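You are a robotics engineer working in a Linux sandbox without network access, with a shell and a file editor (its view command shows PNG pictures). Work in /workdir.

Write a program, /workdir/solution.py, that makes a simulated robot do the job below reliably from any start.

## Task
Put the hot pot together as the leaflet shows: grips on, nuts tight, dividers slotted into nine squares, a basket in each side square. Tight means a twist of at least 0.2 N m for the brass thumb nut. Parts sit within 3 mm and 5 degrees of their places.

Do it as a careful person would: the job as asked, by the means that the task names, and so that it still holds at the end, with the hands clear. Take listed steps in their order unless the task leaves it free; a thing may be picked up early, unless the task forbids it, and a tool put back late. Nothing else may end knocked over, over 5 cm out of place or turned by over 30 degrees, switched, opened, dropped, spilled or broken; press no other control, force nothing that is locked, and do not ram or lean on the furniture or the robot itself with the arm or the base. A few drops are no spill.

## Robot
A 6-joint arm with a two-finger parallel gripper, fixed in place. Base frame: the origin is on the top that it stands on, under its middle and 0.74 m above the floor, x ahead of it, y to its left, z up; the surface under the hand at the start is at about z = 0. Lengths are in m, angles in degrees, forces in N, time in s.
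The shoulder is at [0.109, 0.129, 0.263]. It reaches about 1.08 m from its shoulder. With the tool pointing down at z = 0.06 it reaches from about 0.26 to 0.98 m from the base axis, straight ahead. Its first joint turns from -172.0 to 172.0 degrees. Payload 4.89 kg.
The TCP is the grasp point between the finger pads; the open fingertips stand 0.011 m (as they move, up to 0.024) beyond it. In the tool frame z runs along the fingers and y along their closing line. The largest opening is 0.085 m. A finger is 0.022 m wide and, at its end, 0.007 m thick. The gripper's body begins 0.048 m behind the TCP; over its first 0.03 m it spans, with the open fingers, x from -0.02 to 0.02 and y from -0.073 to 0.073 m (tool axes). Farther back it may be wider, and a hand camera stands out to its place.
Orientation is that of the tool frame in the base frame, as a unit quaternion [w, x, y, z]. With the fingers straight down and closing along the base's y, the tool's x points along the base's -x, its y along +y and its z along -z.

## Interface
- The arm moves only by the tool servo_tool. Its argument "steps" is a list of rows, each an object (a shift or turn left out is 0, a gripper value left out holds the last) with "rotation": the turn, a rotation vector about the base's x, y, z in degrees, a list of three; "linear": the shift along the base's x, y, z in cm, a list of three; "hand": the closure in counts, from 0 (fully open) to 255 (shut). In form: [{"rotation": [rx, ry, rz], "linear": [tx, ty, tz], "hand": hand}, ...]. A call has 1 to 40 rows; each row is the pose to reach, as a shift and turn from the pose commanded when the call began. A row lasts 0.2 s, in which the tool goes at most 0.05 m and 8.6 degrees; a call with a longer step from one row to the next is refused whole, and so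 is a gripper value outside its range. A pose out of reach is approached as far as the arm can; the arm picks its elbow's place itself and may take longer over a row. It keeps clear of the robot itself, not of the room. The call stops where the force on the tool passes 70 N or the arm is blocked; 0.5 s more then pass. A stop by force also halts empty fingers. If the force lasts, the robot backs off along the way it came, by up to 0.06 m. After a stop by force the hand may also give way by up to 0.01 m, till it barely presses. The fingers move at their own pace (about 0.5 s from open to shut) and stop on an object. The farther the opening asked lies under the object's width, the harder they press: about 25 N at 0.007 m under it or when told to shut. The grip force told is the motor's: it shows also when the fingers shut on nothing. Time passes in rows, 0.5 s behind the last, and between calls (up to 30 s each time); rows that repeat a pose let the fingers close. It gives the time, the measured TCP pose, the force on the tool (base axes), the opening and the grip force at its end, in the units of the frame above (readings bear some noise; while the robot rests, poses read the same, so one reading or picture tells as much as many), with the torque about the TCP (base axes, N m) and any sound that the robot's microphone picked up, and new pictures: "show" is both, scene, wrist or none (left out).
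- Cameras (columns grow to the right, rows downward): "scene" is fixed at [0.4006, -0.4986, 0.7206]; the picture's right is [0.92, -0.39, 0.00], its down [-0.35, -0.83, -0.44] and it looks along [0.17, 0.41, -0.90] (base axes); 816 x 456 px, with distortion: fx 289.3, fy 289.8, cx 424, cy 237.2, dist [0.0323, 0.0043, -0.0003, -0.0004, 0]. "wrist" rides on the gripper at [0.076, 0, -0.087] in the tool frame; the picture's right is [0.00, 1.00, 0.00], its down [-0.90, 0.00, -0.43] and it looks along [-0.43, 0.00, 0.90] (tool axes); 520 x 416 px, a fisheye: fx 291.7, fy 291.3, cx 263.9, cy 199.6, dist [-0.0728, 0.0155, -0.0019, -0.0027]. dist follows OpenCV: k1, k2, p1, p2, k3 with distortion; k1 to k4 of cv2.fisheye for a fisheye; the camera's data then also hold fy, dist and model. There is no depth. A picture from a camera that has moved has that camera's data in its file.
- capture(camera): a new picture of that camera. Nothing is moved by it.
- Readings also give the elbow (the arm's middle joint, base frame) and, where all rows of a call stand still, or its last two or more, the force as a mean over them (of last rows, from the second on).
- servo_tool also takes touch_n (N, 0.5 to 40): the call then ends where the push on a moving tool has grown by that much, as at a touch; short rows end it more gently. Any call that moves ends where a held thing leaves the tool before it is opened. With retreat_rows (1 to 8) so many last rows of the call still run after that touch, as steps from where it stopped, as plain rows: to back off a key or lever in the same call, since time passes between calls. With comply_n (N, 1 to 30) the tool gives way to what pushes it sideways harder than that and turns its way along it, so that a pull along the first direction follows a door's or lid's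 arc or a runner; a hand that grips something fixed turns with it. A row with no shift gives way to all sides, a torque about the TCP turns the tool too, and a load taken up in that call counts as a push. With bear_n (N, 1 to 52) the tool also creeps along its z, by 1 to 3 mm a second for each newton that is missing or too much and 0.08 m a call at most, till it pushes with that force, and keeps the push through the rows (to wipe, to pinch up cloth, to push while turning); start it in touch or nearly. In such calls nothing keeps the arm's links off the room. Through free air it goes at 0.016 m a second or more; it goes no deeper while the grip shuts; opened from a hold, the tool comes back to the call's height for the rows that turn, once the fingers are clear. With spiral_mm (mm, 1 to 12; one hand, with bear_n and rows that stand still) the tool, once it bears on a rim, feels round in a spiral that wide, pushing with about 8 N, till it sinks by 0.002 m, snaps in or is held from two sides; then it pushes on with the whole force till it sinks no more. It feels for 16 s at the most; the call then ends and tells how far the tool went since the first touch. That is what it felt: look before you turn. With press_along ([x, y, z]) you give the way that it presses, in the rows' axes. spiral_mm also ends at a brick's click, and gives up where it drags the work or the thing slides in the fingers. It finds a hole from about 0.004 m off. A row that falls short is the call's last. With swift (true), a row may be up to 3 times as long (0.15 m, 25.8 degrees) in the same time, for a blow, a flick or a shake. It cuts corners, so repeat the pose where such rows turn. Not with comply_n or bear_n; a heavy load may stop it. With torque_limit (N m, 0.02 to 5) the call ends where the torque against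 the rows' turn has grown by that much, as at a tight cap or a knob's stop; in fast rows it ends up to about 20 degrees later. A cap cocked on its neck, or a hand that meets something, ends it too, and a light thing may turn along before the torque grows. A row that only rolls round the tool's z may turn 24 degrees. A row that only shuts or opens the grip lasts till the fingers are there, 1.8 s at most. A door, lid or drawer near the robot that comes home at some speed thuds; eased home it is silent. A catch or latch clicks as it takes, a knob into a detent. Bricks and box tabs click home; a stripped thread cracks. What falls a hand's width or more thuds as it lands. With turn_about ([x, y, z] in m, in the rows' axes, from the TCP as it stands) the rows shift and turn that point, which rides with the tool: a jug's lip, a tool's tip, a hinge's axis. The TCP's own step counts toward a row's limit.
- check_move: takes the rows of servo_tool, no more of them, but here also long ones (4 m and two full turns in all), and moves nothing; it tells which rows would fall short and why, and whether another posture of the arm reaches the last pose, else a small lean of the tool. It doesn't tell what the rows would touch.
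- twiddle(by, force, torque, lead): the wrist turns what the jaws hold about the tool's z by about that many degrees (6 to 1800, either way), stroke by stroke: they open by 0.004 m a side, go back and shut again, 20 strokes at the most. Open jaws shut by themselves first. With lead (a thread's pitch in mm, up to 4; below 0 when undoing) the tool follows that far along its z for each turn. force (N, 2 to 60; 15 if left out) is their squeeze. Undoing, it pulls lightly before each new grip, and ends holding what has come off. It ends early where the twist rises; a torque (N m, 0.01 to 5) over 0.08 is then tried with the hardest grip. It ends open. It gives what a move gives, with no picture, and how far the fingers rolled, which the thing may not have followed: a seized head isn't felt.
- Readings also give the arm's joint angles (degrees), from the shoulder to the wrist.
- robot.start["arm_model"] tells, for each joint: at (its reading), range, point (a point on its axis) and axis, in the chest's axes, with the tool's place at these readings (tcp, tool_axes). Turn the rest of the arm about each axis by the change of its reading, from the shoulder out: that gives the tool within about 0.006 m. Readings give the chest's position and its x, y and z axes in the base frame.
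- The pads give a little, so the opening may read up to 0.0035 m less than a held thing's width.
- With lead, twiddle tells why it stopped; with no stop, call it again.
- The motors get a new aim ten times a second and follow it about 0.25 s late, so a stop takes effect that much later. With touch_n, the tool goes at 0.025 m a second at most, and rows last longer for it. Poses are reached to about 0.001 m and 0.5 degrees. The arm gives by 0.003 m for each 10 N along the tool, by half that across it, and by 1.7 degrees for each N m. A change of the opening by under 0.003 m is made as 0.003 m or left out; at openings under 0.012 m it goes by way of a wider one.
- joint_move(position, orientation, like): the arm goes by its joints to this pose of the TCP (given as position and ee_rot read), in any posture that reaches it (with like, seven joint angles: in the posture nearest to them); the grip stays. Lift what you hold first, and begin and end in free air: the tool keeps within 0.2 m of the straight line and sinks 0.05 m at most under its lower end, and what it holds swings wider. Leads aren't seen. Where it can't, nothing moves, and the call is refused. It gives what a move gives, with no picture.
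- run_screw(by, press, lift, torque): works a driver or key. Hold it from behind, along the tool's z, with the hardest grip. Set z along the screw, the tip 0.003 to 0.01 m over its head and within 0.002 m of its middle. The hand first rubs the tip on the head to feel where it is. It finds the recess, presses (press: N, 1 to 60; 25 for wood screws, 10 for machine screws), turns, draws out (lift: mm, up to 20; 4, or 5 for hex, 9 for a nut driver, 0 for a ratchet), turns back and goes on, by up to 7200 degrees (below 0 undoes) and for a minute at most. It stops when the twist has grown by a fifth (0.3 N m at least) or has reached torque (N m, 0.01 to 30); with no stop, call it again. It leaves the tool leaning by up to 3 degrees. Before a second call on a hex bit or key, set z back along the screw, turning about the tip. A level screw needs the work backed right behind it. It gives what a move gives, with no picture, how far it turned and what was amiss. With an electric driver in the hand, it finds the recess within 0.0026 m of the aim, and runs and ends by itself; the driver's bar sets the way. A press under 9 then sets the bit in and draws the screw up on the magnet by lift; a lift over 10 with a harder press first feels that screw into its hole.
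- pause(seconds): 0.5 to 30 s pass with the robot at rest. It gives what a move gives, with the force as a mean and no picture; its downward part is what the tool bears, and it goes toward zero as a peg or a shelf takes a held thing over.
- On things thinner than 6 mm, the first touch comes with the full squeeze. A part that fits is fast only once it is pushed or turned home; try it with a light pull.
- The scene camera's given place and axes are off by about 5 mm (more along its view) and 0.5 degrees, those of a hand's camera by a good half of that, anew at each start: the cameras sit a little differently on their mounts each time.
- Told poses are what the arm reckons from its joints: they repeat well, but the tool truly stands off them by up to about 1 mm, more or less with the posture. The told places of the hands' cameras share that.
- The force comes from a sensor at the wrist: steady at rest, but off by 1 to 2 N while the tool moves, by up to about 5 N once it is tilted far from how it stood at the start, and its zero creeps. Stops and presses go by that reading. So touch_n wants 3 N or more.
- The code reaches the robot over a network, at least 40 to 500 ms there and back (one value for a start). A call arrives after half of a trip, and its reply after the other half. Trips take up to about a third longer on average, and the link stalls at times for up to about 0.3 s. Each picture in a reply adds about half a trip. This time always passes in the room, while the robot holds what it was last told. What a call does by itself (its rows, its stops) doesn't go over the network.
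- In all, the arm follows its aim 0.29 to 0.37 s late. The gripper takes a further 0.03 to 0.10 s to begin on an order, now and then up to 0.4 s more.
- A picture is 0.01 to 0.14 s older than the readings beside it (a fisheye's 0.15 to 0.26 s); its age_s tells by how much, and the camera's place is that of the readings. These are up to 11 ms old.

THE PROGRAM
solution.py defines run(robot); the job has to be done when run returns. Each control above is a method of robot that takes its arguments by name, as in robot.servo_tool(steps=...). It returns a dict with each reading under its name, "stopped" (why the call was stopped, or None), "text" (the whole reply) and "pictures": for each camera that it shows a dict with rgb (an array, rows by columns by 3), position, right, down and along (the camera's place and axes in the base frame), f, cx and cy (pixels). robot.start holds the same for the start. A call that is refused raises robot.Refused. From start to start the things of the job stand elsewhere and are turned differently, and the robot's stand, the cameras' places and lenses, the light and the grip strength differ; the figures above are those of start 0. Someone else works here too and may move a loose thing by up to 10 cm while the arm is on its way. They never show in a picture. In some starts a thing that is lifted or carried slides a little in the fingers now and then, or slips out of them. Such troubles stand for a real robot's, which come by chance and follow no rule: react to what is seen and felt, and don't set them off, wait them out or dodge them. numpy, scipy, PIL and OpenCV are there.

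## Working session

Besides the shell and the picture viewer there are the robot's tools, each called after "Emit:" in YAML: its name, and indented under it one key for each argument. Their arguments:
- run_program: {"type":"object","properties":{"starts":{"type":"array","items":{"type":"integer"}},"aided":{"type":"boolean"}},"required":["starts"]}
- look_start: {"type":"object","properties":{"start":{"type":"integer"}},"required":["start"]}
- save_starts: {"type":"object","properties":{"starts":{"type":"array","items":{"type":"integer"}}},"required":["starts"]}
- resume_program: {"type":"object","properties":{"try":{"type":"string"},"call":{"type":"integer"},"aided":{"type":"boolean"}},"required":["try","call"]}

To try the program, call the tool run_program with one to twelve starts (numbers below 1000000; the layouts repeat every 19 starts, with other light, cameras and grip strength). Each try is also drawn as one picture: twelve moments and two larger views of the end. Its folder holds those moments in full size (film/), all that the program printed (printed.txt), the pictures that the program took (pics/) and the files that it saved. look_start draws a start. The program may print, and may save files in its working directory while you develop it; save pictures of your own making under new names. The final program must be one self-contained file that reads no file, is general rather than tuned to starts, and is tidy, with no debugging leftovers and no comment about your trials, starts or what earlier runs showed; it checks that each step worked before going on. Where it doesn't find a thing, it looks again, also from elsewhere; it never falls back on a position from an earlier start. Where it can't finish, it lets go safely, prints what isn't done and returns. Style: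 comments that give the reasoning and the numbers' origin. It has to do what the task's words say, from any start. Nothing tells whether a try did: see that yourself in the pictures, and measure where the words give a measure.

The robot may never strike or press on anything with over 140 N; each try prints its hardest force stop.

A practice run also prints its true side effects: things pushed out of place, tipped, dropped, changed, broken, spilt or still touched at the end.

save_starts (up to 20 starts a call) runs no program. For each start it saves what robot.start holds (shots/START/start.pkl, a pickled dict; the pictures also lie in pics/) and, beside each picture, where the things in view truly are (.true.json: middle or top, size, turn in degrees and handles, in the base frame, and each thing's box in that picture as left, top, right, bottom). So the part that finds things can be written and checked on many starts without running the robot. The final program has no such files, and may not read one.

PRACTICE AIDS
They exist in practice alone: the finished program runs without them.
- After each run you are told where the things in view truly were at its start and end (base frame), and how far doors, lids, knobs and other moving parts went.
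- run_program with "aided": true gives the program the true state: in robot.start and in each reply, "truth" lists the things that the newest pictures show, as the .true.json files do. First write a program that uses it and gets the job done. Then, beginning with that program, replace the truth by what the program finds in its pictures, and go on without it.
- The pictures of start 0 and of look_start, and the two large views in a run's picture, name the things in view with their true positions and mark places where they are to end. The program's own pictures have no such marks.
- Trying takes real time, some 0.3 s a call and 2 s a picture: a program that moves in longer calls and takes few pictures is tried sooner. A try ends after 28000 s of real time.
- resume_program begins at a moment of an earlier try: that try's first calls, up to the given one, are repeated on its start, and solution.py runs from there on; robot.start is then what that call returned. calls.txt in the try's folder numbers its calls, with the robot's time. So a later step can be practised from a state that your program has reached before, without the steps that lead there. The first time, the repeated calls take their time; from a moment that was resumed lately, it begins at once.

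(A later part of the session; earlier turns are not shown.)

```bash
cd /workdir; ls dev dev/src; wc -l dev/src/*.py; cat dev/build.sh; cat dev/src/00_head.py dev/src/05_parts.py
```

```text
dev:
above.py
base.py
build.sh
cam.py
drops.py
e1.py
e2.py
e3.py
e4.py
e5.py
e6.py
ed.py
fit1.npy
fit1.py
lay.py
layouts.json
lib.py
log.sh
moved.py
plan.py
rect1.py
rect2.py
rect3.py
runlib.py
sheet.py
slides.py
src
src_v1
t_cal.py
t_cls.py
t_col.py
t_div.py
t_fallen.py
t_fit.py
t_pot.py
t_shape.py
t_shape2.py
tools.py

dev/src:
00_head.py
05_parts.py
10_camera.py
20_world.py
30_arm.py
40_find.py
50_measure.py
55_fallen.py
60_cell.py
70_take.py
80_put.py
85_recover.py
90_job.py
dbg.py
t1.py
t2.py
t3.py
t4.py
t5.py
    93 dev/src/00_head.py
    95 dev/src/05_parts.py
   100 dev/src/10_camera.py
   147 dev/src/20_world.py
   172 dev/src/30_arm.py
   139 dev/src/40_find.py
   181 dev/src/50_measure.py
   237 dev/src/55_fallen.py
   180 dev/src/60_cell.py
   248 dev/src/70_take.py
   166 dev/src/80_put.py
   369 dev/src/85_recover.py
    83 dev/src/90_job.py
    57 dev/src/dbg.py
    22 dev/src/t1.py
    11 dev/src/t2.py
    12 dev/src/t3.py
    44 dev/src/t4.py
     0 dev/src/t5.py
  2356 total
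#!/bin/bash
# build.sh [final | test-file]
cd /workdir
if [ "$1" = final ]; then cat dev/src/[0-9][0-9]_*.py | grep -v '#DBG' > solution.py
elif [ -n "$1" ]; then cat dev/src/[0-9][0-9]_*.py dev/src/$1 dev/src/dbg.py > solution.py
else cat dev/src/[0-9][0-9]_*.py dev/src/dbg.py > solution.py; fi
python3 -m py_compile solution.py && wc -l solution.py
"""Puts the nine-square hot pot together in the leaflet's order.

Lengths are in metres, angles in degrees, all in the base frame unless said otherwise.
A tool pose is [x, y, z, yaw, pitch, roll]: the hand camera looks towards the heading `yaw` and
the jaws close across it; `pitch` leans the fingers from straight down towards that heading, and
`roll` leans them to its right.
"""
import collections
import copy
import functools
import itertools
import math

import cv2
import numpy as np
from scipy import ndimage
from scipy.optimize import least_squares, minimize
from scipy.spatial.transform import Rotation

UP = np.array([0.0, 0.0, 1.0])


class Trouble(Exception):
    """A step did not go as it should; the message says what was seen or felt."""


class NoWay(Trouble):
    """A move was not begun, since the arm would not get there freely."""


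class Astray(Trouble):
    """A part is not where or how it should be, but somewhere near `spot`."""

    def __init__(self, message, spot):
        super().__init__(message)
        self.spot = spot


class Dropped(Astray):
    """What the hand held has left it."""


def unit(v):
    return v / np.linalg.norm(v, axis=-1, keepdims=True)


def wrap(angle, period=360.0):
    return (angle + period / 2) % period - period / 2


def apart(a, b):
    return math.hypot(a[0] - b[0], a[1] - b[1])


def heading(yaw):
    a = np.radians(yaw)
    return np.stack([np.cos(a), np.sin(a), np.zeros_like(a)], -1)


def bearing(v):
    return np.degrees(np.arctan2(v[..., 1], v[..., 0]))


def level_axes(yaw):
    return np.stack([heading(yaw), heading(yaw + 90.0), UP], -1)


def tool_axes(pose):
    """The tool's x, y and z as columns, for one pose or for many."""
    ahead, left = heading(pose[..., 3]), heading(pose[..., 3] + 90.0)
    pitch, roll = np.radians(pose[..., 4:5]), np.radians(pose[..., 5:6])
    down = ahead * np.sin(pitch) - UP * np.cos(pitch)
    return np.stack([-ahead * np.cos(pitch) - UP * np.sin(pitch), left * np.cos(roll) + down * np.sin(roll),
                     down * np.cos(roll) - left * np.sin(roll)], -1)


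def make_pose(point, yaw, pitch=0.0, roll=0.0):
    return np.array([*point, yaw, pitch, roll], float)


def pose_of(point, axes):
    x, y, z = axes.T
    return make_pose(point, bearing(-x), *np.degrees([math.asin(-x[2]), math.atan2(-y[2], -z[2])]))


def shifted(pose, by):
    return pose + [*by, 0.0, 0.0, 0.0]


def raised(pose, by):
    return shifted(pose, by * UP)


# ---------------------------------------------------------------------------------- the parts
# Sizes as measured in the hand camera's pictures. A thing's origin is the middle of its foot and
# its x runs along its length; the pot's x runs through both lugs.

RIM_RADIUS, RIM_TOP, POT_FLOOR = 0.1158, 0.0717, 0.004
LUG_END, LUG_HALF_WIDTH, LUG_TOP = 0.160, 0.033, 0.058
STUD_X, STUD_TOP = 0.146, 0.084
GRIP_HALF, GRIP_HEIGHT, HOLE_PITCH = (0.040, 0.014), 0.014, 0.025
NUT_RADIUS, NUT_COLLAR, NUT_HEIGHT = 0.0125, 0.004, 0.014
NUT_TOP = LUG_TOP + GRIP_HEIGHT + NUT_HEIGHT   # once it is tight
DIVIDER_HALF, DIVIDER_HEIGHT, SLOT_X = 0.103, 0.058, 0.036
RACK_TOP, RACK_POSTS = 0.068, 0.028            # the tops of its dividers and of its posts
RACK_SLOTS = (-0.06, -0.02, 0.02, 0.06)
BASKET_RADIUS, BASKET_RIM = 0.027, 0.0514
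KNOB_RADIUS, KNOB_FOOT, KNOB_TOP = 0.0076, 0.079, 0.111
SQUARE_X = 0.0737                              # midway between a divider and the pot's wall
LEAFLET_HALF, LEAFLET_TOP, LEAFLET_DEPTH = 0.21, 0.265, 0.195
LOOSE_KINDS, ROUND_KINDS = ("grip", "nut", "basket"), ("nut", "basket")


class Thing:
    def __init__(self, kind, place, axes):
        self.kind, self.place, self.axes = kind, np.array(place, float), axes

    @property
    def yaw(self):
        return bearing(self.axes[:, 1]) - 90.0

    @property
    def tilt(self):
        return math.degrees(math.acos(np.clip(self.axes[2, 2], -1.0, 1.0)))

    @property
    def middle(self):
        return self.point([0.0, 0.0, MIDDLES[self.kind]])

    @property
    def skin(self):
        return self.point(SKINS[self.kind])

    def point(self, local):
        return self.place + np.asarray(local, float) @ self.axes.T

    def moved(self, change):
        """A copy shifted and turned (radians) along its own axes."""
        return Thing(self.kind, self.point(change[:3]),
                     self.axes @ Rotation.from_rotvec(change[3:6]).as_matrix())

    def nudged(self, change):
        """A copy shifted along its own axes and turned (radians) about its middle."""
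        moved = self.moved(change)
        return centred(self.kind, self.middle + moved.place - self.place, moved.axes)

    def flipped(self):
        return self.nudged(np.array([0.0, 0.0, 0.0, math.pi, 0.0, 0.0]))


def upright(kind, place, yaw):
    return Thing(kind, place, level_axes(yaw))


def box(half_x, half_y, low, high):
    return np.array(list(itertools.product((-half_x, half_x), (-half_y, half_y), (low, high))))


def sheet(half_x, half_y, height):
    """Points about a centimetre apart on the two long sides of a box."""
    along, up = np.linspace(-half_x, half_x, round(200 * half_x) + 1), np.linspace(0, height, round(100 * height) + 1)
    return np.array(list(itertools.product(along, {-half_y, half_y}, up)))


def rings(*levels):
    """Points round a turned body, given as (radius, height) pairs."""
    return np.vstack([radius * heading(np.arange(0.0, 360.0, 15.0)) + height * UP for radius, height in levels])


# The coloured body of each small part, as points of its convex hull.
BODIES = {"grip": box(*GRIP_HALF, 0.0, GRIP_HEIGHT),
          "nut": rings((0.007, 0.0), (NUT_RADIUS, NUT_COLLAR), (NUT_RADIUS, NUT_HEIGHT)),
          "basket": rings((0.005, KNOB_FOOT), (KNOB_RADIUS, KNOB_FOOT + 0.003),
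                          (KNOB_RADIUS, KNOB_TOP - 0.006), (0.005, KNOB_TOP))}
CUP = rings((BASKET_RADIUS, 0.0), (BASKET_RADIUS, BASKET_RIM))

# Points all over each part, and the height of the middle about which it is turned over.
SKINS = {"grip": sheet(*GRIP_HALF, GRIP_HEIGHT), "nut": BODIES["nut"],
         "basket": np.vstack([BODIES["basket"], CUP, rings((BASKET_RADIUS, BASKET_RIM / 2))]),
         "divider": sheet(DIVIDER_HALF, 0.0, DIVIDER_HEIGHT)}
MIDDLES = {"grip": GRIP_HEIGHT / 2, "nut": (NUT_COLLAR + NUT_HEIGHT) / 2, "basket": (KNOB_FOOT + KNOB_TOP) / 2,
           "divider": DIVIDER_HEIGHT / 2}


def centred(kind, middle, axes):
    return Thing(kind, middle - MIDDLES[kind] * axes[:, 2], axes)
```

```bash
cd /workdir; cat dev/src/10_camera.py dev/src/20_world.py dev/src/30_arm.py
```

```text
# ---------------------------------------------------------------------------------- pictures

TABLE_RGB = np.array([128.0, 150.0, 128.0])    # balancing the table to this makes the steel grey
WIDEST = 1.3                                   # radians off the axis, beyond any picture's corner


class View:
    """One picture with its camera model, its colours balanced on the green table."""

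    def __init__(self, picture, opening=0.085, mount=np.zeros(6)):
        self.told_place = np.array(picture["position"], float)
        axes = np.array([picture["right"], picture["down"], picture["along"]], float).T
        self.told_axes = Rotation.from_matrix(axes).as_matrix()
        self.focal = np.array([picture["f"], picture.get("fy", picture["f"])])
        self.middle = np.array([picture["cx"], picture["cy"]])
        self.lens = np.array(picture.get("dist", np.zeros(4)), float)
        self.fisheye = picture.get("model") == "fisheye"
        self.set_mount(mount)

        rgb = picture["rgb"].astype(np.float32)
        self.burnt = rgb.max(-1) > 250
        r, g, b = np.moveaxis(rgb, -1, 0)
        table = (g - (r + b) / 2 > 0.09 * g) & (g > 1.03 * r) & (g > 50)
        if table.sum() > 500:
            rgb *= (TABLE_RGB / np.median(rgb[table], axis=0)).astype(np.float32)
        self.rgb = rgb
        self.free = self.unhidden(opening) if self.fisheye else np.ones_like(table)

    def set_mount(self, mount):
        """`mount`: the camera's shift and turn (radians) off its told place, in its own axes."""
        self.place = self.told_place + self.told_axes @ mount[:3]
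        self.axes = self.told_axes @ Rotation.from_rotvec(mount[3:]).as_matrix()

    def unhidden(self, opening):
        """Pixels inside the fisheye's circle that the fingers leave free (their outline as it
        shows in the hand camera's pictures, a few pixels wider)."""
        row, col = np.indices(self.rgb.shape[:2])
        side = np.abs(col - self.middle[0])
        beside = side - (44 + 1300 * opening)
        between = (side < 1060 * opening - 8) & (row < 358)
        outside = (beside > 0) & (row < 282 + 0.4 * beside)
        ahead = row < 226 + 210 * opening
        return (np.hypot(side, row - self.middle[1]) < 286) & (ahead | between | outside)

    def without(self, bodies):
        """A copy that is blind where these convex bodies (each a set of points) show."""
        hidden = np.zeros(self.free.shape, np.uint8)
        for body in bodies:
            cv2.fillConvexPoly(hidden, cv2.convexHull(self.project(body).round().astype(np.int32)), 1)
        view = copy.copy(self)
        view.free = self.free & (cv2.dilate(hidden, np.ones((7, 7), np.uint8)) == 0)
        return view

    def radius_at(self, angle):
        t = angle if self.fisheye else np.tan(angle)
        terms = self.lens if self.fisheye else self.lens[:2]
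        return t * np.polyval([*terms[::-1], 1.0], t * t)

    def project(self, points):
        q = (points - self.place) @ self.axes
        across = np.hypot(q[..., 0], q[..., 1]) + 1e-12
        radius = self.radius_at(np.minimum(np.arctan2(across, q[..., 2]), WIDEST))
        return q[..., :2] * (radius / across)[..., None] * self.focal + self.middle

    def rays(self, pixels):
        flat = (pixels - self.middle) / self.focal + 1e-12
        angles = np.linspace(0.0, WIDEST, 200)
        angle = np.interp(np.linalg.norm(flat, axis=-1, keepdims=True), self.radius_at(angles), angles)
        return np.concatenate([unit(flat) * np.sin(angle), np.cos(angle)], -1) @ self.axes.T

    def read(self, image, points):
        """Values of `image` where a grid of points shows; NaN where the camera sees nothing."""
        return self.at(image, self.project(points))

    def at(self, image, pixels):
        image = np.where(self.free, image, np.nan).astype(np.float32)
        return cv2.remap(image, pixels.astype(np.float32), None, cv2.INTER_LINEAR,
                         borderValue=math.nan)

    def looks(self):
        """How much each pixel looks like each material, from 0 to 1. The limits lie between the
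        materials' hues, which hold in shade. As (warm, yellow): table (-0.14, 0.14), steel (0, 0),
        grip (0.31, 0.23), rack (0.18, 0.27), brass (0.18, 0.58), a basket's knob (0.63, 0.18)."""
        r, g, b = np.moveaxis(cv2.GaussianBlur(self.rgb, (3, 3), 0.6) + 4.0, -1, 0)
        warm, yellow = (r - g) / np.maximum(r, g), (g - b) / np.maximum(g, b)
        grey = ramp(warm, -0.09, -0.04) * ramp(warm, 0.16, 0.10) * ramp(np.abs(yellow), 0.17, 0.11)
        return {"table": ramp(warm, -0.04, -0.09) * ramp(yellow, 0.02, 0.07),
                "steel": grey * ramp(g, 35.0, 50.0),
                "paper": grey * ramp(g, 90.0, 130.0),
                "wood": ramp(warm, 0.14, 0.22) * ramp(np.abs(warm - yellow - 0.08), 0.19, 0.12),
                "rack": ramp(warm, 0.03, 0.09) * ramp(np.abs(warm - yellow + 0.09), 0.19, 0.12) * ramp(yellow, 0.12, 0.18),
                "brass": ramp(yellow - warm, 0.20, 0.30) * ramp(warm, -0.06, 0.0),
                "red": ramp(warm - yellow, 0.20, 0.32) * ramp(warm, 0.25, 0.35)}


def ramp(value, zero_at, one_at):
    return np.clip((value - zero_at) / (one_at - zero_at), 0.0, 1.0)


# ---------------------------------------------------------------------------------- the room

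# The arm's lengths, from the joint places in robot.start["arm_model"].
SHOULDER = np.array([0.06, 0.0, 0.263])        # on the first joint's axis
UPPER_ARM, FOREARM, WRIST_LINK, HAND_LENGTH = 0.425, 0.392, 0.100, 0.242
SIDE_OFFSET = 0.134                            # the hand stands this far left of the arm's plane
STRETCH = (0.160, 0.803)                       # shoulder to wrist, short of the elbow's limits
WRIST_TURN = 168.0                             # the last joint stops at 175


def finger_reach(opening):
    """How far the fingertips stand beyond the TCP: they swing on a 57 mm link, from 11 mm when
    open to 24 mm when shut."""
    return math.sqrt(0.05715 ** 2 - (opening / 2 - 0.0049) ** 2) - 0.033


def hand_balls(opening):
    """Balls (x, y, z, radius in the tool's axes) that cover the fingers, the body and the camera."""
    tip, half = finger_reach(opening) + 0.001, opening / 2
    finger = [(0.007, half + 0.0035, tip - 0.004, 0.0045), (-0.007, half + 0.0035, tip - 0.004, 0.0045),
              (0.0, half + 0.005, tip - 0.022, 0.012), (0.0, half + 0.015, tip - 0.048, 0.019),
              (0.0, half / 2 + 0.038, tip - 0.072, 0.020), (0.0, 0.053, -0.070, 0.022)]
    body = [(0.0, 0.0, -0.072, 0.025), (0.0, 0.0, -0.115, 0.045), (0.0, 0.0, -0.170, 0.045),
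            (0.082, 0.0, -0.090, 0.033), (0.055, 0.0, -0.115, 0.020), (-0.044, 0.0, -0.100, 0.036)]
    return np.array(finger + [(x, -y, z, r) for x, y, z, r in finger] + body)


def posture(poses):
    """For tool poses: how far each lies within reach (below 0: out of it), the first joint's
    angle, and balls that cover the arm's links with the elbow up."""
    axes = tool_axes(poses)
    hand, ahead = axes[..., 2], -axes[..., 0]
    wrist = poses[:, :3] - HAND_LENGTH * hand
    out = wrist - SHOULDER
    radius = np.maximum(np.hypot(out[:, 0], out[:, 1]), SIDE_OFFSET + 1e-6)
    swing = bearing(out) - np.degrees(np.arcsin(SIDE_OFFSET / radius))
    forward, left = heading(swing), heading(swing + 90.0)
    link = unit(np.cross(hand, left))
    knuckle = wrist - WRIST_LINK * link
    u, v = ((knuckle - SHOULDER) * forward).sum(1), knuckle[:, 2] - SHOULDER[2]
    stretch = np.hypot(u, v)
    roll = np.degrees(np.arctan2((np.cross(link, ahead) * hand).sum(1), (link * ahead).sum(1)))
    spare = np.min([stretch - STRETCH[0], STRETCH[1] - stretch, u - 0.03,
                    (WRIST_TURN - np.abs(roll)) * 0.002], axis=0)

    cosine = (UPPER_ARM ** 2 + stretch ** 2 - FOREARM ** 2) / (2 * UPPER_ARM * stretch)
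    rise = (np.arctan2(v, u) + np.arccos(np.clip(cosine, -1, 1)))[:, None]
    elbow = SHOULDER + UPPER_ARM * (np.cos(rise) * forward + np.sin(rise) * UP)
    forearm_end = knuckle - SIDE_OFFSET * left
    centres = [wrist, knuckle]
    centres += [elbow + t * (forearm_end - elbow) for t in np.linspace(0, 1, 7)]
    centres += [SHOULDER + t * (elbow - SHOULDER) + SIDE_OFFSET * left for t in np.linspace(0.2, 1, 5)]
    return spare, swing, np.stack(centres, 1)


# The radii of those balls: joint housings, and the thinner tubes between them.
LINK_RADII = np.array([0.055, 0.062, 0.062, *[0.048] * 5, *[0.062] * 6])


def block(centre, yaw, half_x, half_y, top, rounding=0.0, bottom=-1.0):
    """An upright obstacle: a rectangle grown by `rounding`, from `bottom` up to `top`."""
    return [centre[0], centre[1], yaw, half_x, half_y, top, rounding, bottom]


STAND = [block((0.02, -0.04), 0.0, 0.135, 0.17, 0.10),     # the plate that the robot stands on
         block((-0.08, -0.165), 0.0, 0.0, 0.0, 1.2, 0.035)]    # and the pole on its corner
COLUMN = [block(SHOULDER, 0.0, 0.0, 0.0, 0.34, 0.085)]     # the robot's own foot


def blocks_of(thing):
    place, yaw = thing.place, thing.yaw
    if thing.kind == "leaflet":
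        # A tent, as a stair of blocks, and the room's wall, which may stand right behind it.
        # The wall is a wide curve here, since the leaflet may stand a few degrees askew to it.
        steps = [(0.165 * k / 10, LEAFLET_TOP * (k + 1) / 10) for k in range(10)]
        return ([block(thing.point([(front + LEAFLET_DEPTH) / 2, 0, 0]), yaw, (LEAFLET_DEPTH - front) / 2,
                       LEAFLET_HALF + 0.01, top) for front, top in steps]
                + [block(thing.point([LEAFLET_DEPTH + 2.0, 0, 0]), yaw, 0.0, 0.0, 3.0, 2.0)])
    if thing.kind.startswith("pot"):
        return [block(place, yaw, 0.0, 0.0, RIM_TOP, RIM_RADIUS)] + [
            block(thing.point([x, 0, 0]), yaw, *GRIP_HALF[::-1], NUT_TOP) for x in (STUD_X, -STUD_X)]
    foot = place[2]
    shapes = {"rack": [(0.0, 0.0, RACK_TOP, 0.125)],
              "divider": [(DIVIDER_HALF, 0.001, foot + DIVIDER_HEIGHT, 0.0)],
              "grip": [(*GRIP_HALF, foot + GRIP_HEIGHT, 0.0, foot)],
              "nut": [(0.0, 0.0, foot + NUT_HEIGHT, NUT_RADIUS, foot)],
              "basket": [(0.0, 0.0, foot + BASKET_RIM, BASKET_RADIUS), (0.0, 0.0, foot + KNOB_TOP, KNOB_RADIUS)]}
    return [block(place, yaw, *shape) for shape in shapes[thing.kind]]


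def details_of(thing):
    """The bare pot and the bare rack piece by piece, for reaching into them."""
    def both(x, y, *shape):
        return [block(thing.point([side * x, y, 0.0]), thing.yaw, *shape) for side in (1, -1)]

    if thing.kind == "rack":
        posts = [b for y in RACK_SLOTS for b in both(0.06, y, 0.008, 0.009, RACK_POSTS)]
        return [block(thing.place, thing.yaw, 0.07, 0.08, RACK_TOP - DIVIDER_HEIGHT), *posts]
    wall = [block(thing.point((RIM_RADIUS - 0.0035) * heading(turn)), thing.yaw + turn, 0.0033, 0.01, RIM_TOP)
            for turn in np.arange(0.0, 360.0, 10.0)]
    guides = [b for y in (SLOT_X, -SLOT_X) for b in both(0.098, y, 0.007, 0.004, 0.06)]
    lugs = both(LUG_END - 0.023, 0.0, 0.023, LUG_HALF_WIDTH, LUG_TOP, 0.0, LUG_TOP - 0.004)
    studs = both(STUD_X, 0.0, 0.0, 0.0, STUD_TOP, 0.003, LUG_TOP)
    return [block(thing.place, 0.0, 0.0, 0.0, POT_FLOOR, 0.11), *wall, *guides, *lugs, *studs]


def block_round(part):
    """One obstacle round a part that lies any way up."""
    axis = part.axes[:, 2 if part.kind == "basket" else 0]
    axes = level_axes(bearing(axis))
    low, high = (part.skin @ axes).min(0), (part.skin @ axes).max(0)
    return block(axes @ (low + high) / 2, bearing(axis), *(high - low)[:2] / 2, high[2])


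def load_balls(held):
    """Balls that cover a held thing, whose place and axes are given in the tool's."""
    local = {"grip": [(x, 0.0, 0.014, 0.015) for x in (-0.028, 0.0, 0.028)],
             "nut": [(0.0, 0.0, 0.013, 0.014)],
             "basket": [(0.0, 0.0, 0.026, 0.032)],
             "divider": [(x, 0.0, z, 0.016) for x in np.linspace(-0.09, 0.09, 7) for z in (0.015, 0.043)]}[held.kind]
    return np.array([[*held.point(ball[:3]), ball[3]] for ball in local])


def distance(points, blocks):
    """From each point to the nearest block; below 0 inside one."""
    x, y, yaw, half_x, half_y, top, rounding, bottom = np.array(blocks).T
    dx, dy = points[..., :1] - x, points[..., 1:2] - y
    c, s = np.cos(np.radians(yaw)), np.sin(np.radians(yaw))
    u, v = np.abs(dx * c + dy * s) - half_x, np.abs(dy * c - dx * s) - half_y
    flat = np.hypot(np.maximum(u, 0), np.maximum(v, 0)) + np.minimum(np.maximum(u, v), 0) - rounding
    over = np.maximum(points[..., 2:] - top, bottom - points[..., 2:])
    return (np.hypot(np.maximum(flat, 0), np.maximum(over, 0))
            + np.minimum(np.maximum(flat, over), 0)).min(-1)


def clearance(poses, balls, blocks):
    """For each pose, the least gap from the hand (with its load) and the arm to the obstacles;
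    a pose out of reach gets -1."""
    spare, _, links = posture(poses)
    centres = poses[:, None, :3] + np.einsum("nij,mj->nmi", tool_axes(poses), balls[:, :3])
    hand = distance(centres, blocks + STAND + COLUMN) - balls[:, 3]
    arm = np.minimum(distance(links, blocks + STAND), links[..., 2]) - LINK_RADII
    # The fingertips are meant to come down to the table, the rest of the hand is not.
    table = np.where(balls[:, 2] < -0.015, centres[..., 2] - balls[:, 3], np.inf)
    return np.where(spare < 0, -1.0, np.min([hand.min(1), arm.min(1), table.min(1)], axis=0))


# ---------------------------------------------------------------------------------- moving

# Openings that the jaws reach at these closure counts, as the gripper reads them.
JAW_OPENINGS = [0.0, 0.0099, 0.0211, 0.0320, 0.0419, 0.0640, 0.0851]
JAW_COUNTS = [255, 224, 192, 160, 128, 64, 0]
ROW_SHIFT, ROW_TURN = 0.042, 7.0               # a row may go 0.05 m and 8.6 degrees


def to_polar(pose):
    """[radius, bearing, z, yaw from the arm's plane, pitch, roll] about the first joint. Paths that
    are straight in these terms neither cut through the base nor wind the wrist past its stop."""
    out = pose[:3] - SHOULDER
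    swing = posture(pose[None])[1][0]
    yaw = swing + wrap(pose[3] - swing)
    return np.array([math.hypot(out[0], out[1]), bearing(out), pose[2], yaw - bearing(out), *pose[4:]])


def from_polar(polar):
    flat = SHOULDER + polar[:, :1] * heading(polar[:, 1])
    return np.column_stack([flat[:, :2], polar[:, 2], polar[:, 3] + polar[:, 1], polar[:, 4:]])


def in_rows(dense):
    """Picks rows from a densely sampled path, starting and ending gently."""
    turns = Rotation.from_matrix(tool_axes(dense))
    cost = np.maximum(np.linalg.norm(np.diff(dense[:, :3], axis=0), axis=1) / ROW_SHIFT,
                      np.degrees((turns[1:] * turns[:-1].inv()).magnitude()) / ROW_TURN)
    along = np.concatenate([[0.0], np.cumsum(cost + 1e-9)])
    count = math.ceil(along[-1]) + 2
    pace = np.minimum(1.0, 0.4 * np.minimum(np.arange(count) + 1, count - np.arange(count)))
    at = np.cumsum(pace) / pace.sum() * along[-1]
    return np.column_stack([np.interp(at, along, column) for column in dense.T])


def polar_path(corners):
    legs = [from_polar(np.linspace(a, b, 30)) for a, b in zip(corners, corners[1:])]
    return in_rows(np.vstack(legs))


def above(polar, height):
    """A polar pose raised to `height`, and drawn in as far as the arm's reach then calls for."""
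    if polar[2] >= height:
        return polar
    options = np.array([[polar[0] - inward, polar[1], height, *polar[3:]] for inward in np.arange(0.0, 0.1, 0.01)])
    return options[np.argmax(posture(from_polar(options))[0] > 0.002)]


def is_free(rows, start, balls, blocks, margin):
    """Whether these rows keep `margin` off everything. From a start that is closer than that to
    something, they have to lead steadily out."""
    poses = np.vstack([start, rows, (rows[1:] + rows[:-1]) / 2])
    gaps = clearance(poses, balls, blocks)
    leaving = max(gaps[0], -0.05) - 0.002 + 0.1 * np.linalg.norm(poses[:, :3] - start[:3], axis=1)
    return (gaps >= np.minimum(margin, leaving))[1:].all()


def route(start, goal, balls, blocks, lowest):
    """Rows that go up to at least `lowest`, across and down, 15 mm off everything (or as far off
    as the ends are); or None. Where no plain arc will do, the arm swings before or after it
    changes its reach, or swings and turns the hand at mid reach."""
    ends = clearance(np.array([start, goal]), balls, blocks)
    if ends[1] < 0:
        return None
    margin = np.clip(ends.min() - 0.002, 0.0, 0.015)
    a, b = to_polar(start), to_polar(goal)
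    half = (a + b) / 2
    detours = ([], [(a[0], half)], [(b[0], half)], [(0.55, a), (0.55, b)], [(0.42, a), (0.42, b)],
               [(a[0], (a + half) / 2), (0.55, half), (0.55, b)], [(b[0] - 0.1, b)])
    for detour, height in itertools.product(detours, lowest + np.array([0.0, 0.05, 0.12, 0.2])):
        over_a, over_b = above(a, height), above(b, height)
        level = max(over_a[2], over_b[2])
        rows = polar_path([a, over_a, *([radius, c[1], level, *c[3:]] for radius, c in detour), over_b, b])
        if is_free(rows, start, balls, blocks, margin):
            return rows
    return None


class Arm:
    """The robot's controls in terms of absolute poses."""

    def __init__(self, robot):
        self.robot = robot
        self.mount = np.zeros(6)
        self.bias = np.zeros(3)
        self.sightings = []
        self.take(robot.start)

    def take(self, reading):
        """Keeps a reading. Rows count from the last commanded pose, which is taken to be the
        measured one; so each move also works off the small error that the last one left."""
        self.reading = reading
        w, x, y, z = reading["ee_rot"]
        self.point = np.array(reading["position"], float) - self.bias
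        self.axes = Rotation.from_quat([x, y, z, w]).as_matrix()
        self.opening = reading["opening"]
        return reading

    @property
    def pose(self):
        return pose_of(self.point, self.axes)

    def rows_to(self, poses):
        turns = Rotation.from_matrix(tool_axes(poses) @ self.axes.T)
        return [{"linear": ((pose[:3] - self.point) * 100).tolist(), "rotation": turn.tolist()}
                for pose, turn in zip(poses, turns.as_rotvec(degrees=True))]

    def servo(self, rows, **options):
        """Runs the rows; returns why they were stopped, if they were."""
        before = self.opening
        stop = self.take(self.robot.servo_tool(steps=rows, **options))["stopped"] or ""
        emptied = "hand" not in rows[0] and before > 0.001 and self.opening < min(before / 2, 0.0007)
        if "left the tool" in stop or emptied:
            raise Dropped("it slipped out of the fingers", self.point)
        return stop

    def follow(self, poses, **options):
        """Runs through the poses and comes to rest. Only a touch that was asked for may stop it."""
        most = 22 if np.ptp(poses[:, 3]) > 90 else 39      # a call stays under half a turn
        for part in np.array_split(poses, math.ceil(len(poses) / most)):
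            rows = self.rows_to(part)
            stop = self.servo(rows + rows[-1:], **options)
            if "force" in stop and "touch_n" in options:
                return True
            if stop or "out of reach" in self.reading["text"]:
                raise Trouble(f"a move ended early: {stop or 'out of reach'}")
        return False

    def offset_to(self, goal):
        offset = goal - self.pose
        offset[3] = wrap(offset[3])
        return offset

    def straight(self, goal):
        self.follow(in_rows(self.pose + np.linspace(0, self.offset_to(goal), 10)))

    def settle_on(self, goal):
        """Long moves end up to 1 mm and 0.5 degrees off; short ones take most of that away."""
        for _ in range(4):
            offset = self.offset_to(goal)
            if np.abs(offset[:3]).max() < 0.00025 and np.abs(offset[3:]).max() < 0.15:
                break
            self.straight(goal)

    def feel(self, goal, force, pace=0.002):
        """A slow straight move (`pace` a row, as a stop takes effect 0.3 s late) that ends at a
        touch; tells whether it did."""
        offset = self.offset_to(goal)
        count = min(39, math.ceil(np.linalg.norm(offset[:3]) / pace + 0.1))
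        return self.follow(self.pose + np.linspace(0, offset, count + 1)[1:], touch_n=force)

    def jaws(self, opening):
        count = float(np.interp(opening, JAW_OPENINGS, JAW_COUNTS))
        self.servo([{"hand": count}] * 3)
        return self.opening

    def look(self):
        """A picture from the hand, after a rest longer than the picture's age."""
        self.servo([{}] * 2, show="wrist")
        view = View(self.reading["pictures"]["wrist"], self.opening, self.mount)
        self.sightings.append((view.told_axes, self.reading["position"] - view.told_place))
        return view

    def find_bias(self):
        """The told places of the tool and of its camera disagree by up to a millimetre, the same
        way all over the table. Pictures taken all ways round tell that from the fixed step
        between the two; from here on the tool is read in the camera's terms."""
        design = np.vstack([np.hstack([axes, np.eye(3)[:, :2]]) for axes, _ in self.sightings])
        steps = np.concatenate([step for _, step in self.sightings])
        self.bias[:2] = np.linalg.lstsq(design, steps, rcond=None)[0][3:]
        self.take(self.reading)
```

```bash
cd /workdir; cat dev/src/40_find.py dev/src/50_measure.py
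```

```text
# ---------------------------------------------------------------------------------- finding

class Plan:
    """A square of the table seen from above, put together from several pictures. What lies at
    the plan's height is sharp in it; other things are smeared, differently by each picture."""

    def __init__(self, views, centre, half, height, cell):
        ticks = np.arange(-half, half + cell / 2, cell)
        x, y = np.meshgrid(ticks + centre[0], ticks + centre[1])
        self.points = np.stack([x, y, np.full_like(x, height)], -1)
        self.cell = cell
        self.sights = []
        for view in views:
            sight = view.place - self.points
            steepness = sight[..., 2] / np.linalg.norm(sight, axis=-1)
            self.sights.append((view, view.project(self.points), steepness ** 6))

    def share(self, material):
        """The material's share in each cell, steep pictures counting most; 0 where none shows."""
        total, weights = 0.0, 1e-9
        for view, pixels, weight in self.sights:
            value = view.at(view.looks[material], pixels)
            total = total + np.nan_to_num(value) * weight
            weights = weights + np.isfinite(value) * weight
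        return (total / weights).astype(np.float32)

    def mean_over(self, image, shape, reach, yaw):
        """The mean of `image` over a shape (a test of x, y) laid on every cell, turned by `yaw`."""
        count = math.ceil(reach / self.cell)
        x, y = np.meshgrid(*[np.arange(-3 * count - 1, 3 * count + 2) * self.cell / 3] * 2)
        c, s = math.cos(math.radians(yaw)), math.sin(math.radians(yaw))
        fine = shape(x * c + y * s, y * c - x * s).astype(np.float32)
        kernel = cv2.resize(fine, (2 * count + 1,) * 2, interpolation=cv2.INTER_AREA)
        return cv2.filter2D(image, -1, kernel / kernel.sum(), borderType=cv2.BORDER_CONSTANT)

    def peaks(self, score_at, yaws, least, apart, allowed=True):
        """The best places and turns by `score_at(yaw)`, as (score, [x, y, 0], yaw), best first."""
        scores = np.array([score_at(yaw) for yaw in yaws])
        best = scores.max(0) * allowed
        found = []
        while best.max() > least:
            at = np.unravel_index(best.argmax(), best.shape)
            found.append((float(best[at]), self.points[at] * [1, 1, 0], yaws[scores[:, at[0], at[1]].argmax()]))
            best[np.linalg.norm(self.points - self.points[at], axis=-1) < apart] = 0.0
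        return found


def rectangle(half_x, half_y, middle_x=0.0):
    return lambda x, y: (np.abs(x - middle_x) < half_x) & (np.abs(y) < half_y)


def ring(inner, outer):
    return lambda x, y: (np.hypot(x, y) >= inner) & (np.hypot(x, y) < outer)


def frame(half_x, half_y, gap, width):
    outer = rectangle(half_x + gap + width, half_y + gap + width)
    return lambda x, y: outer(x, y) & ~rectangle(half_x + gap, half_y + gap)(x, y)


def spot_pots(views, centre, half):
    """Steel discs of the pot's size with the table round them and a lug on either side."""
    plan = Plan(views, centre, half, 0.064, 0.005)
    steel, table = plan.share("steel"), plan.share("table")
    disc = plan.mean_over(steel, ring(0.0, 0.106), 0.11, 0.0) * plan.mean_over(table, ring(0.121, 0.14), 0.14, 0.0)

    def score(yaw):
        lugs = plan.mean_over(steel, lambda x, y: rectangle(0.02, 0.033, 0.14)(np.abs(x), y), 0.165, yaw)
        return disc * (1.0 + lugs) / 2

    return plan.peaks(score, np.arange(0.0, 180.0, 4.0), 0.2, 0.15)


def spot_leaflets(views, pot):
    """The leaflet's lower edge, 0.42 long: paper behind it, table before it and past its ends
    (which tells it from the table's own edge). The yaw points from that edge to the back."""
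    plan = Plan(views, pot, 0.6, 0.0, 0.005)
    paper, table = plan.share("paper"), plan.share("table")

    def past_ends(x, y):
        return rectangle(0.015, 0.245, 0.015)(x, y) & (np.abs(y) > 0.215)

    def score(yaw):
        return (plan.mean_over(paper, rectangle(0.015, 0.21, 0.015), 0.215, yaw)
                * plan.mean_over(table, rectangle(0.015, 0.21, -0.015), 0.215, yaw)
                * (0.3 + 0.7 * plan.mean_over(table, past_ends, 0.25, yaw))
                * ((plan.points - pot) @ heading(yaw) > 0.12))

    near = np.linalg.norm(plan.points - pot, axis=-1) < 0.35
    return plan.peaks(score, np.arange(0.0, 360.0, 3.0), 0.35, 0.3, near)


# What each loose thing shows from above: material, height, its shape, a band round it that is
# free of that material, and the reach of both.
PATCHES = {"grip": ("wood", 0.012, rectangle(0.038, 0.012), frame(0.040, 0.014, 0.006, 0.008), 0.062),
           "nut": ("brass", 0.011, ring(0.003, 0.012), ring(0.020, 0.028), 0.028),
           "basket": ("red", 0.098, ring(0.0, 0.007), ring(0.020, 0.028), 0.028),
           "rack": ("rack", 0.020, ring(0.0, 0.060), ring(0.130, 0.160), 0.160)}


def spot_parts(views, kind, centre, half, blocks):
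    """Things of a kind that lie clear of these obstacles. The table has to show round them,
    which rules out the leaflet's drawings and the furniture."""
    material, height, shape, band, reach = PATCHES[kind]
    plan = Plan(views, centre, half + reach, height, 0.006 if kind == "rack" else 0.002)
    stuff = plan.share(material)
    allowed = plan.mean_over(plan.share("table"), band, reach, 0.0) > 0.25
    allowed &= np.linalg.norm((plan.points - centre)[..., :2], axis=-1) < half
    if blocks:
        allowed[allowed] = distance(plan.points[allowed] * [1, 1, 0], blocks) > 0.006

    def score(yaw):
        return plan.mean_over(stuff, shape, reach, yaw) - plan.mean_over(stuff, band, reach, yaw)

    yaws = np.arange(0.0, 180.0, 6.0) if kind == "grip" else [0.0]
    return plan.peaks(score, yaws, 0.4, 0.75 * reach, allowed)


def spot_dividers(views, rack):
    """The dividers' faces mirror the table and the rack, but their top edges show as grey lines."""
    plan = Plan(views, rack, 0.2, RACK_TOP, 0.001)
    steel = plan.share("steel")

    def score(yaw):
        return (plan.mean_over(steel, rectangle(0.101, 0.0013), 0.11, yaw)
                - plan.mean_over(steel, frame(0.101, 0.0013, 0.003, 0.005), 0.11, yaw))

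    near = np.linalg.norm((plan.points - rack)[..., :2], axis=-1) < 0.11
    rough = plan.peaks(score, np.arange(0.0, 180.0, 2.0), 0.12, 1.0, near)
    if not rough:
        return []
    found = []
    for peak in plan.peaks(score, rough[0][2] + np.arange(-3.0, 3.1, 0.5), 0.3, 0.02, near):
        # A line also fits fairly well when shifted along itself; keep the best on each line.
        if all(abs((peak[1] - other[1]) @ heading(other[2] + 90.0)) > 0.015 for other in found):
            found.append(peak)
    return found


# ---------------------------------------------------------------------------------- measuring

def circle(radius, count, middle_x=0.0):
    """Points on a level circle, and the outward direction at each."""
    out = heading(np.arange(count) * 360.0 / count)
    return out * radius + [middle_x, 0.0, 0.0], out


def sides(start, end, outward, count):
    """Points on a level line and on its mirror image through the origin."""
    points, out = np.linspace([*start, 0.0], [*end, 0.0], count), np.tile([*outward, 0.0], (count, 1))
    return np.vstack([points, -points]), np.vstack([out, -out])


def silhouette(eye, curve, low, high, rounding=0.0):
    """The outline of an upright prism with rounded edges: its lower edge where a side faces the
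    eye, else its upper one. Rows of (point, direction along the edge, direction outward)."""
    points, out = curve
    facing = ((eye - points) * out).sum(1) > 0
    core = points - rounding * out + np.where(facing, low + rounding, high - rounding)[:, None] * UP
    along = np.cross(UP, out)
    normal = unit(np.cross(along, core - eye))
    normal *= np.sign((normal * out).sum(1))[:, None]
    return np.stack([core + rounding * normal, along, normal], 1)


def hole(eye, radius, middle_x, top):
    points, out = circle(radius, 16, middle_x)
    return silhouette(eye, (points, -out), top, top)


def pot_outline(eye, grips):
    """The rim where the table shows behind it, and what is bare of the lugs. The first grip
    goes on the lug at +x."""
    points, out = circle(RIM_RADIUS, 180)
    clear = (out @ eye < RIM_RADIUS - 0.016) & (np.abs(points[:, 1]) > LUG_HALF_WIDTH)
    curves = [sides((0.121, y), (0.157, y), (0, np.sign(y)), 28) for y in (LUG_HALF_WIDTH, -LUG_HALF_WIDTH)]
    curves.append(sides((LUG_END, -0.029), (LUG_END, 0.029), (1, 0), 24))
    lugs = np.vstack([silhouette(eye, curve, LUG_TOP - 0.003, LUG_TOP) for curve in curves])
    x = lugs[:, 0, 0]
    bare = (np.abs(x) < STUD_X - GRIP_HALF[1] - 0.002) | (grips == 0) | ((grips == 1) & (x < 0))
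    return np.vstack([silhouette(eye, (points[clear], out[clear]), 0.0, RIM_TOP, 0.0064), lugs[bare]])


def grip_outline(eye):
    x, y = GRIP_HALF
    curves = [sides((0.004 - x, y), (x - 0.004, y), (0, 1), 24), sides((x, 0.003 - y), (x, y - 0.003), (1, 0), 16)]
    return np.vstack([silhouette(eye, curve, 0.0, GRIP_HEIGHT) for curve in curves]
                     + [hole(eye, 0.0032 if k else 0.0036, k * HOLE_PITCH, GRIP_HEIGHT) for k in (-1, 0, 1)])


def nut_outline(eye):
    return np.vstack([silhouette(eye, circle(NUT_RADIUS, 64), NUT_COLLAR, NUT_HEIGHT, 0.001),
                      hole(eye, 0.003, 0.0, NUT_HEIGHT)])


def knob_outline(eye):
    return silhouette(eye, circle(KNOB_RADIUS, 36), KNOB_FOOT, KNOB_TOP, 0.006)


def basket_outline(eye):
    rim = silhouette(eye, circle(BASKET_RADIUS, 96), BASKET_RIM - 0.0024, BASKET_RIM, 0.0012)
    return np.vstack([knob_outline(eye), rim])


# For each kind: its outline, a mix of red, green and blue that is higher on it than beside it,
# and the least step in that mix that counts as its edge (about a third of the step in good light).
NOT_GREEN = (0.5, -1.0, 0.5)
POT_KINDS = ("pot", "pot with one grip", "pot with two grips")
OUTLINES = {**{kind: (functools.partial(pot_outline, grips=grips), NOT_GREEN, 9.0)
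               for grips, kind in enumerate(POT_KINDS)},
            "grip": (grip_outline, (1.0, -1.0, 0.0), 8.0),
            "nut": (nut_outline, (1.0, 0.0, -1.0), 14.0),
            "basket": (basket_outline, (1.0, -1.0, 0.0), 10.0),
            "knob": (knob_outline, (1.0, -1.0, 0.0), 15.0)}


def trace(view, thing, reach):
    """Looks for the thing's outline within `reach` pixels of where it should show. Returns the
    outline's points that were found, the pixels and normals there, and how many were in sight."""
    outline, mix, least = OUTLINES[thing.kind]
    points, along, out = np.moveaxis(outline((view.place - thing.place) @ thing.axes), 1, 0)
    pixels = view.project(thing.point(points))
    tangent = unit(view.project(thing.point(points + 1e-4 * along)) - pixels)
    normal = tangent[:, ::-1] * [1, -1]
    normal *= np.sign(((view.project(thing.point(points + 1e-4 * out)) - pixels) * normal).sum(1))[:, None]

    offsets = np.arange(-reach - 4.0, reach + 4.1, 0.5)
    across = pixels[:, None] + normal[:, None] * offsets[:, None]
    image = np.where(view.burnt, np.nan, view.rgb @ np.float32(mix))
    profile = np.mean([view.at(image, across + side * tangent[:, None]) for side in (-1, 0, 1)], axis=0)
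    in_sight = np.isfinite(profile[:, np.abs(offsets) < 4.1]).all(1)

    # The edge is the strongest step down; its place follows from the area under that step.
    windows = np.lib.stride_tricks.sliding_window_view(profile, 17, axis=1)
    drop = np.nan_to_num(windows[..., 2:8].mean(-1) - windows[..., 9:15].mean(-1), nan=-1.0)
    best = drop.argmax(1)
    window = windows[np.arange(len(best)), best]
    inside, outside = window[:, 1:4].mean(1), window[:, 13:16].mean(1)
    step = np.maximum(inside - outside, 1e-6)
    shift = 0.5 * (((window[:, 4:13] - outside[:, None]) / step[:, None]).sum(1) - 4.5)
    found = (step > least) & (np.abs(shift) < 1.0)
    edges = pixels + normal * (offsets[best + 8] + shift)[:, None]
    return points[found], edges[found], normal[found], in_sight.sum()


def spread(x, y, z, about_x, about_y, about_z):
    """How far a thing may be from where it is thought to be, along and about its own axes."""
    return np.array([x, y, z, *np.radians([about_x, about_y, about_z])])


ON_TABLE = spread(0.02, 0.02, 0.0001, 0.005, 0.005, 10.0)
MOUNT = spread(0.003, 0.003, 0.003, 0.3, 0.3, 0.3)     # as the robot's description gives it


def softened(miss):
    """A miss as it counts in a least-squares fit in which the large ones hardly matter."""
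    return np.sign(miss) * np.sqrt(np.log1p(miss ** 2))


def fit(views, thing, leeway, reaches=(8, 4, 2), calibrate=False):
    """Moves a thing, and with `calibrate` also the camera's mount, till its outline lies on the
    edges in the pictures. Returns the thing, the share of the outline that then lies within a
    pixel of an edge, and the mount."""
    scale = np.concatenate([leeway, MOUNT]) if calibrate else leeway
    state = np.zeros(len(scale))
    for reach in reaches:
        traces = [trace(view, thing.moved(state * scale), reach) for view in views]

        def misses(state):
            moved = thing.moved(state * scale)
            for view in views if calibrate else ():
                view.set_mount(state[6:] * MOUNT)
            return np.concatenate([((view.project(moved.point(points)) - edges) * normals).sum(1)
                                   for view, (points, edges, normals, _) in zip(views, traces)])

        def costs(state):
            # Edges are good to about half a pixel; those much farther off are someone else's.
            soft = max(0.5, reach / 5)
            return np.concatenate([softened(misses(state) / soft), state])

        state = least_squares(costs, state, max_nfev=25).x
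    share = (np.abs(misses(state)) < 1.0).sum() / max(20, sum(t[3] for t in traces))
    return thing.moved(state * scale), share, (state * scale)[6:]


def top_edge(view, divider, along):
    """Colours across a divider's top edge, 5 mm to either side, at these places along it. The
    band lies at the foot of the 3 mm chamfers, where the divider has its full length."""
    x, y = np.meshgrid(along, np.arange(-0.005, 0.0051, 0.0005))
    points = divider.point(np.stack([x, y, np.full_like(x, DIVIDER_HEIGHT - 0.003)], -1))
    return np.stack([view.read(view.rgb[..., channel], points) for channel in range(3)], -1)


def divider_shift(view, divider, ends=(1, -1)):
    """How far along itself a divider stands from where it is thought to be, by the given ends of
    its top edge, and how plainly (0 to 1) they show. The edge differs from both its sides."""
    shifts = np.arange(-0.034, 0.0341, 0.00025)
    step = np.repeat([1.0, -1.0], 16) / 16             # 4 mm of edge, then 4 mm without
    scores = []
    for end in ends:
        band = top_edge(view, divider, end * DIVIDER_HALF + shifts)
        band = np.stack([band.mean(-1), 3.0 * band @ NOT_GREEN], -1)
        contrast = np.minimum(*[np.linalg.norm(band[7:14] - side, axis=-1) for side in (band[:7], band[14:])])
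        shows = ramp(contrast.max(0), 12.0, 36.0)
        scores.append(np.nan_to_num(np.correlate(shows, end * step, "valid")))
    score = (np.mean(scores, 0) + np.min(scores, 0)) / 2
    best = score.argmax()
    return shifts[best + 15] + 0.000125, score[best]


def slot_depth(view, divider):
    """How much less blue the top edge is at the slots' places than beside them, as a share: an
    open slot shows the wooden rack."""
    def blue(places):
        along = np.add.outer(places, [-0.001, 0.0, 0.001]).ravel()
        return np.nan_to_num(top_edge(view, divider, along)[6:15, :, 2]).max(0).mean()

    return np.mean([1.0 - blue([x]) / max(1.0, blue([x - 0.009, x + 0.009])) for x in (SLOT_X, -SLOT_X)])
```

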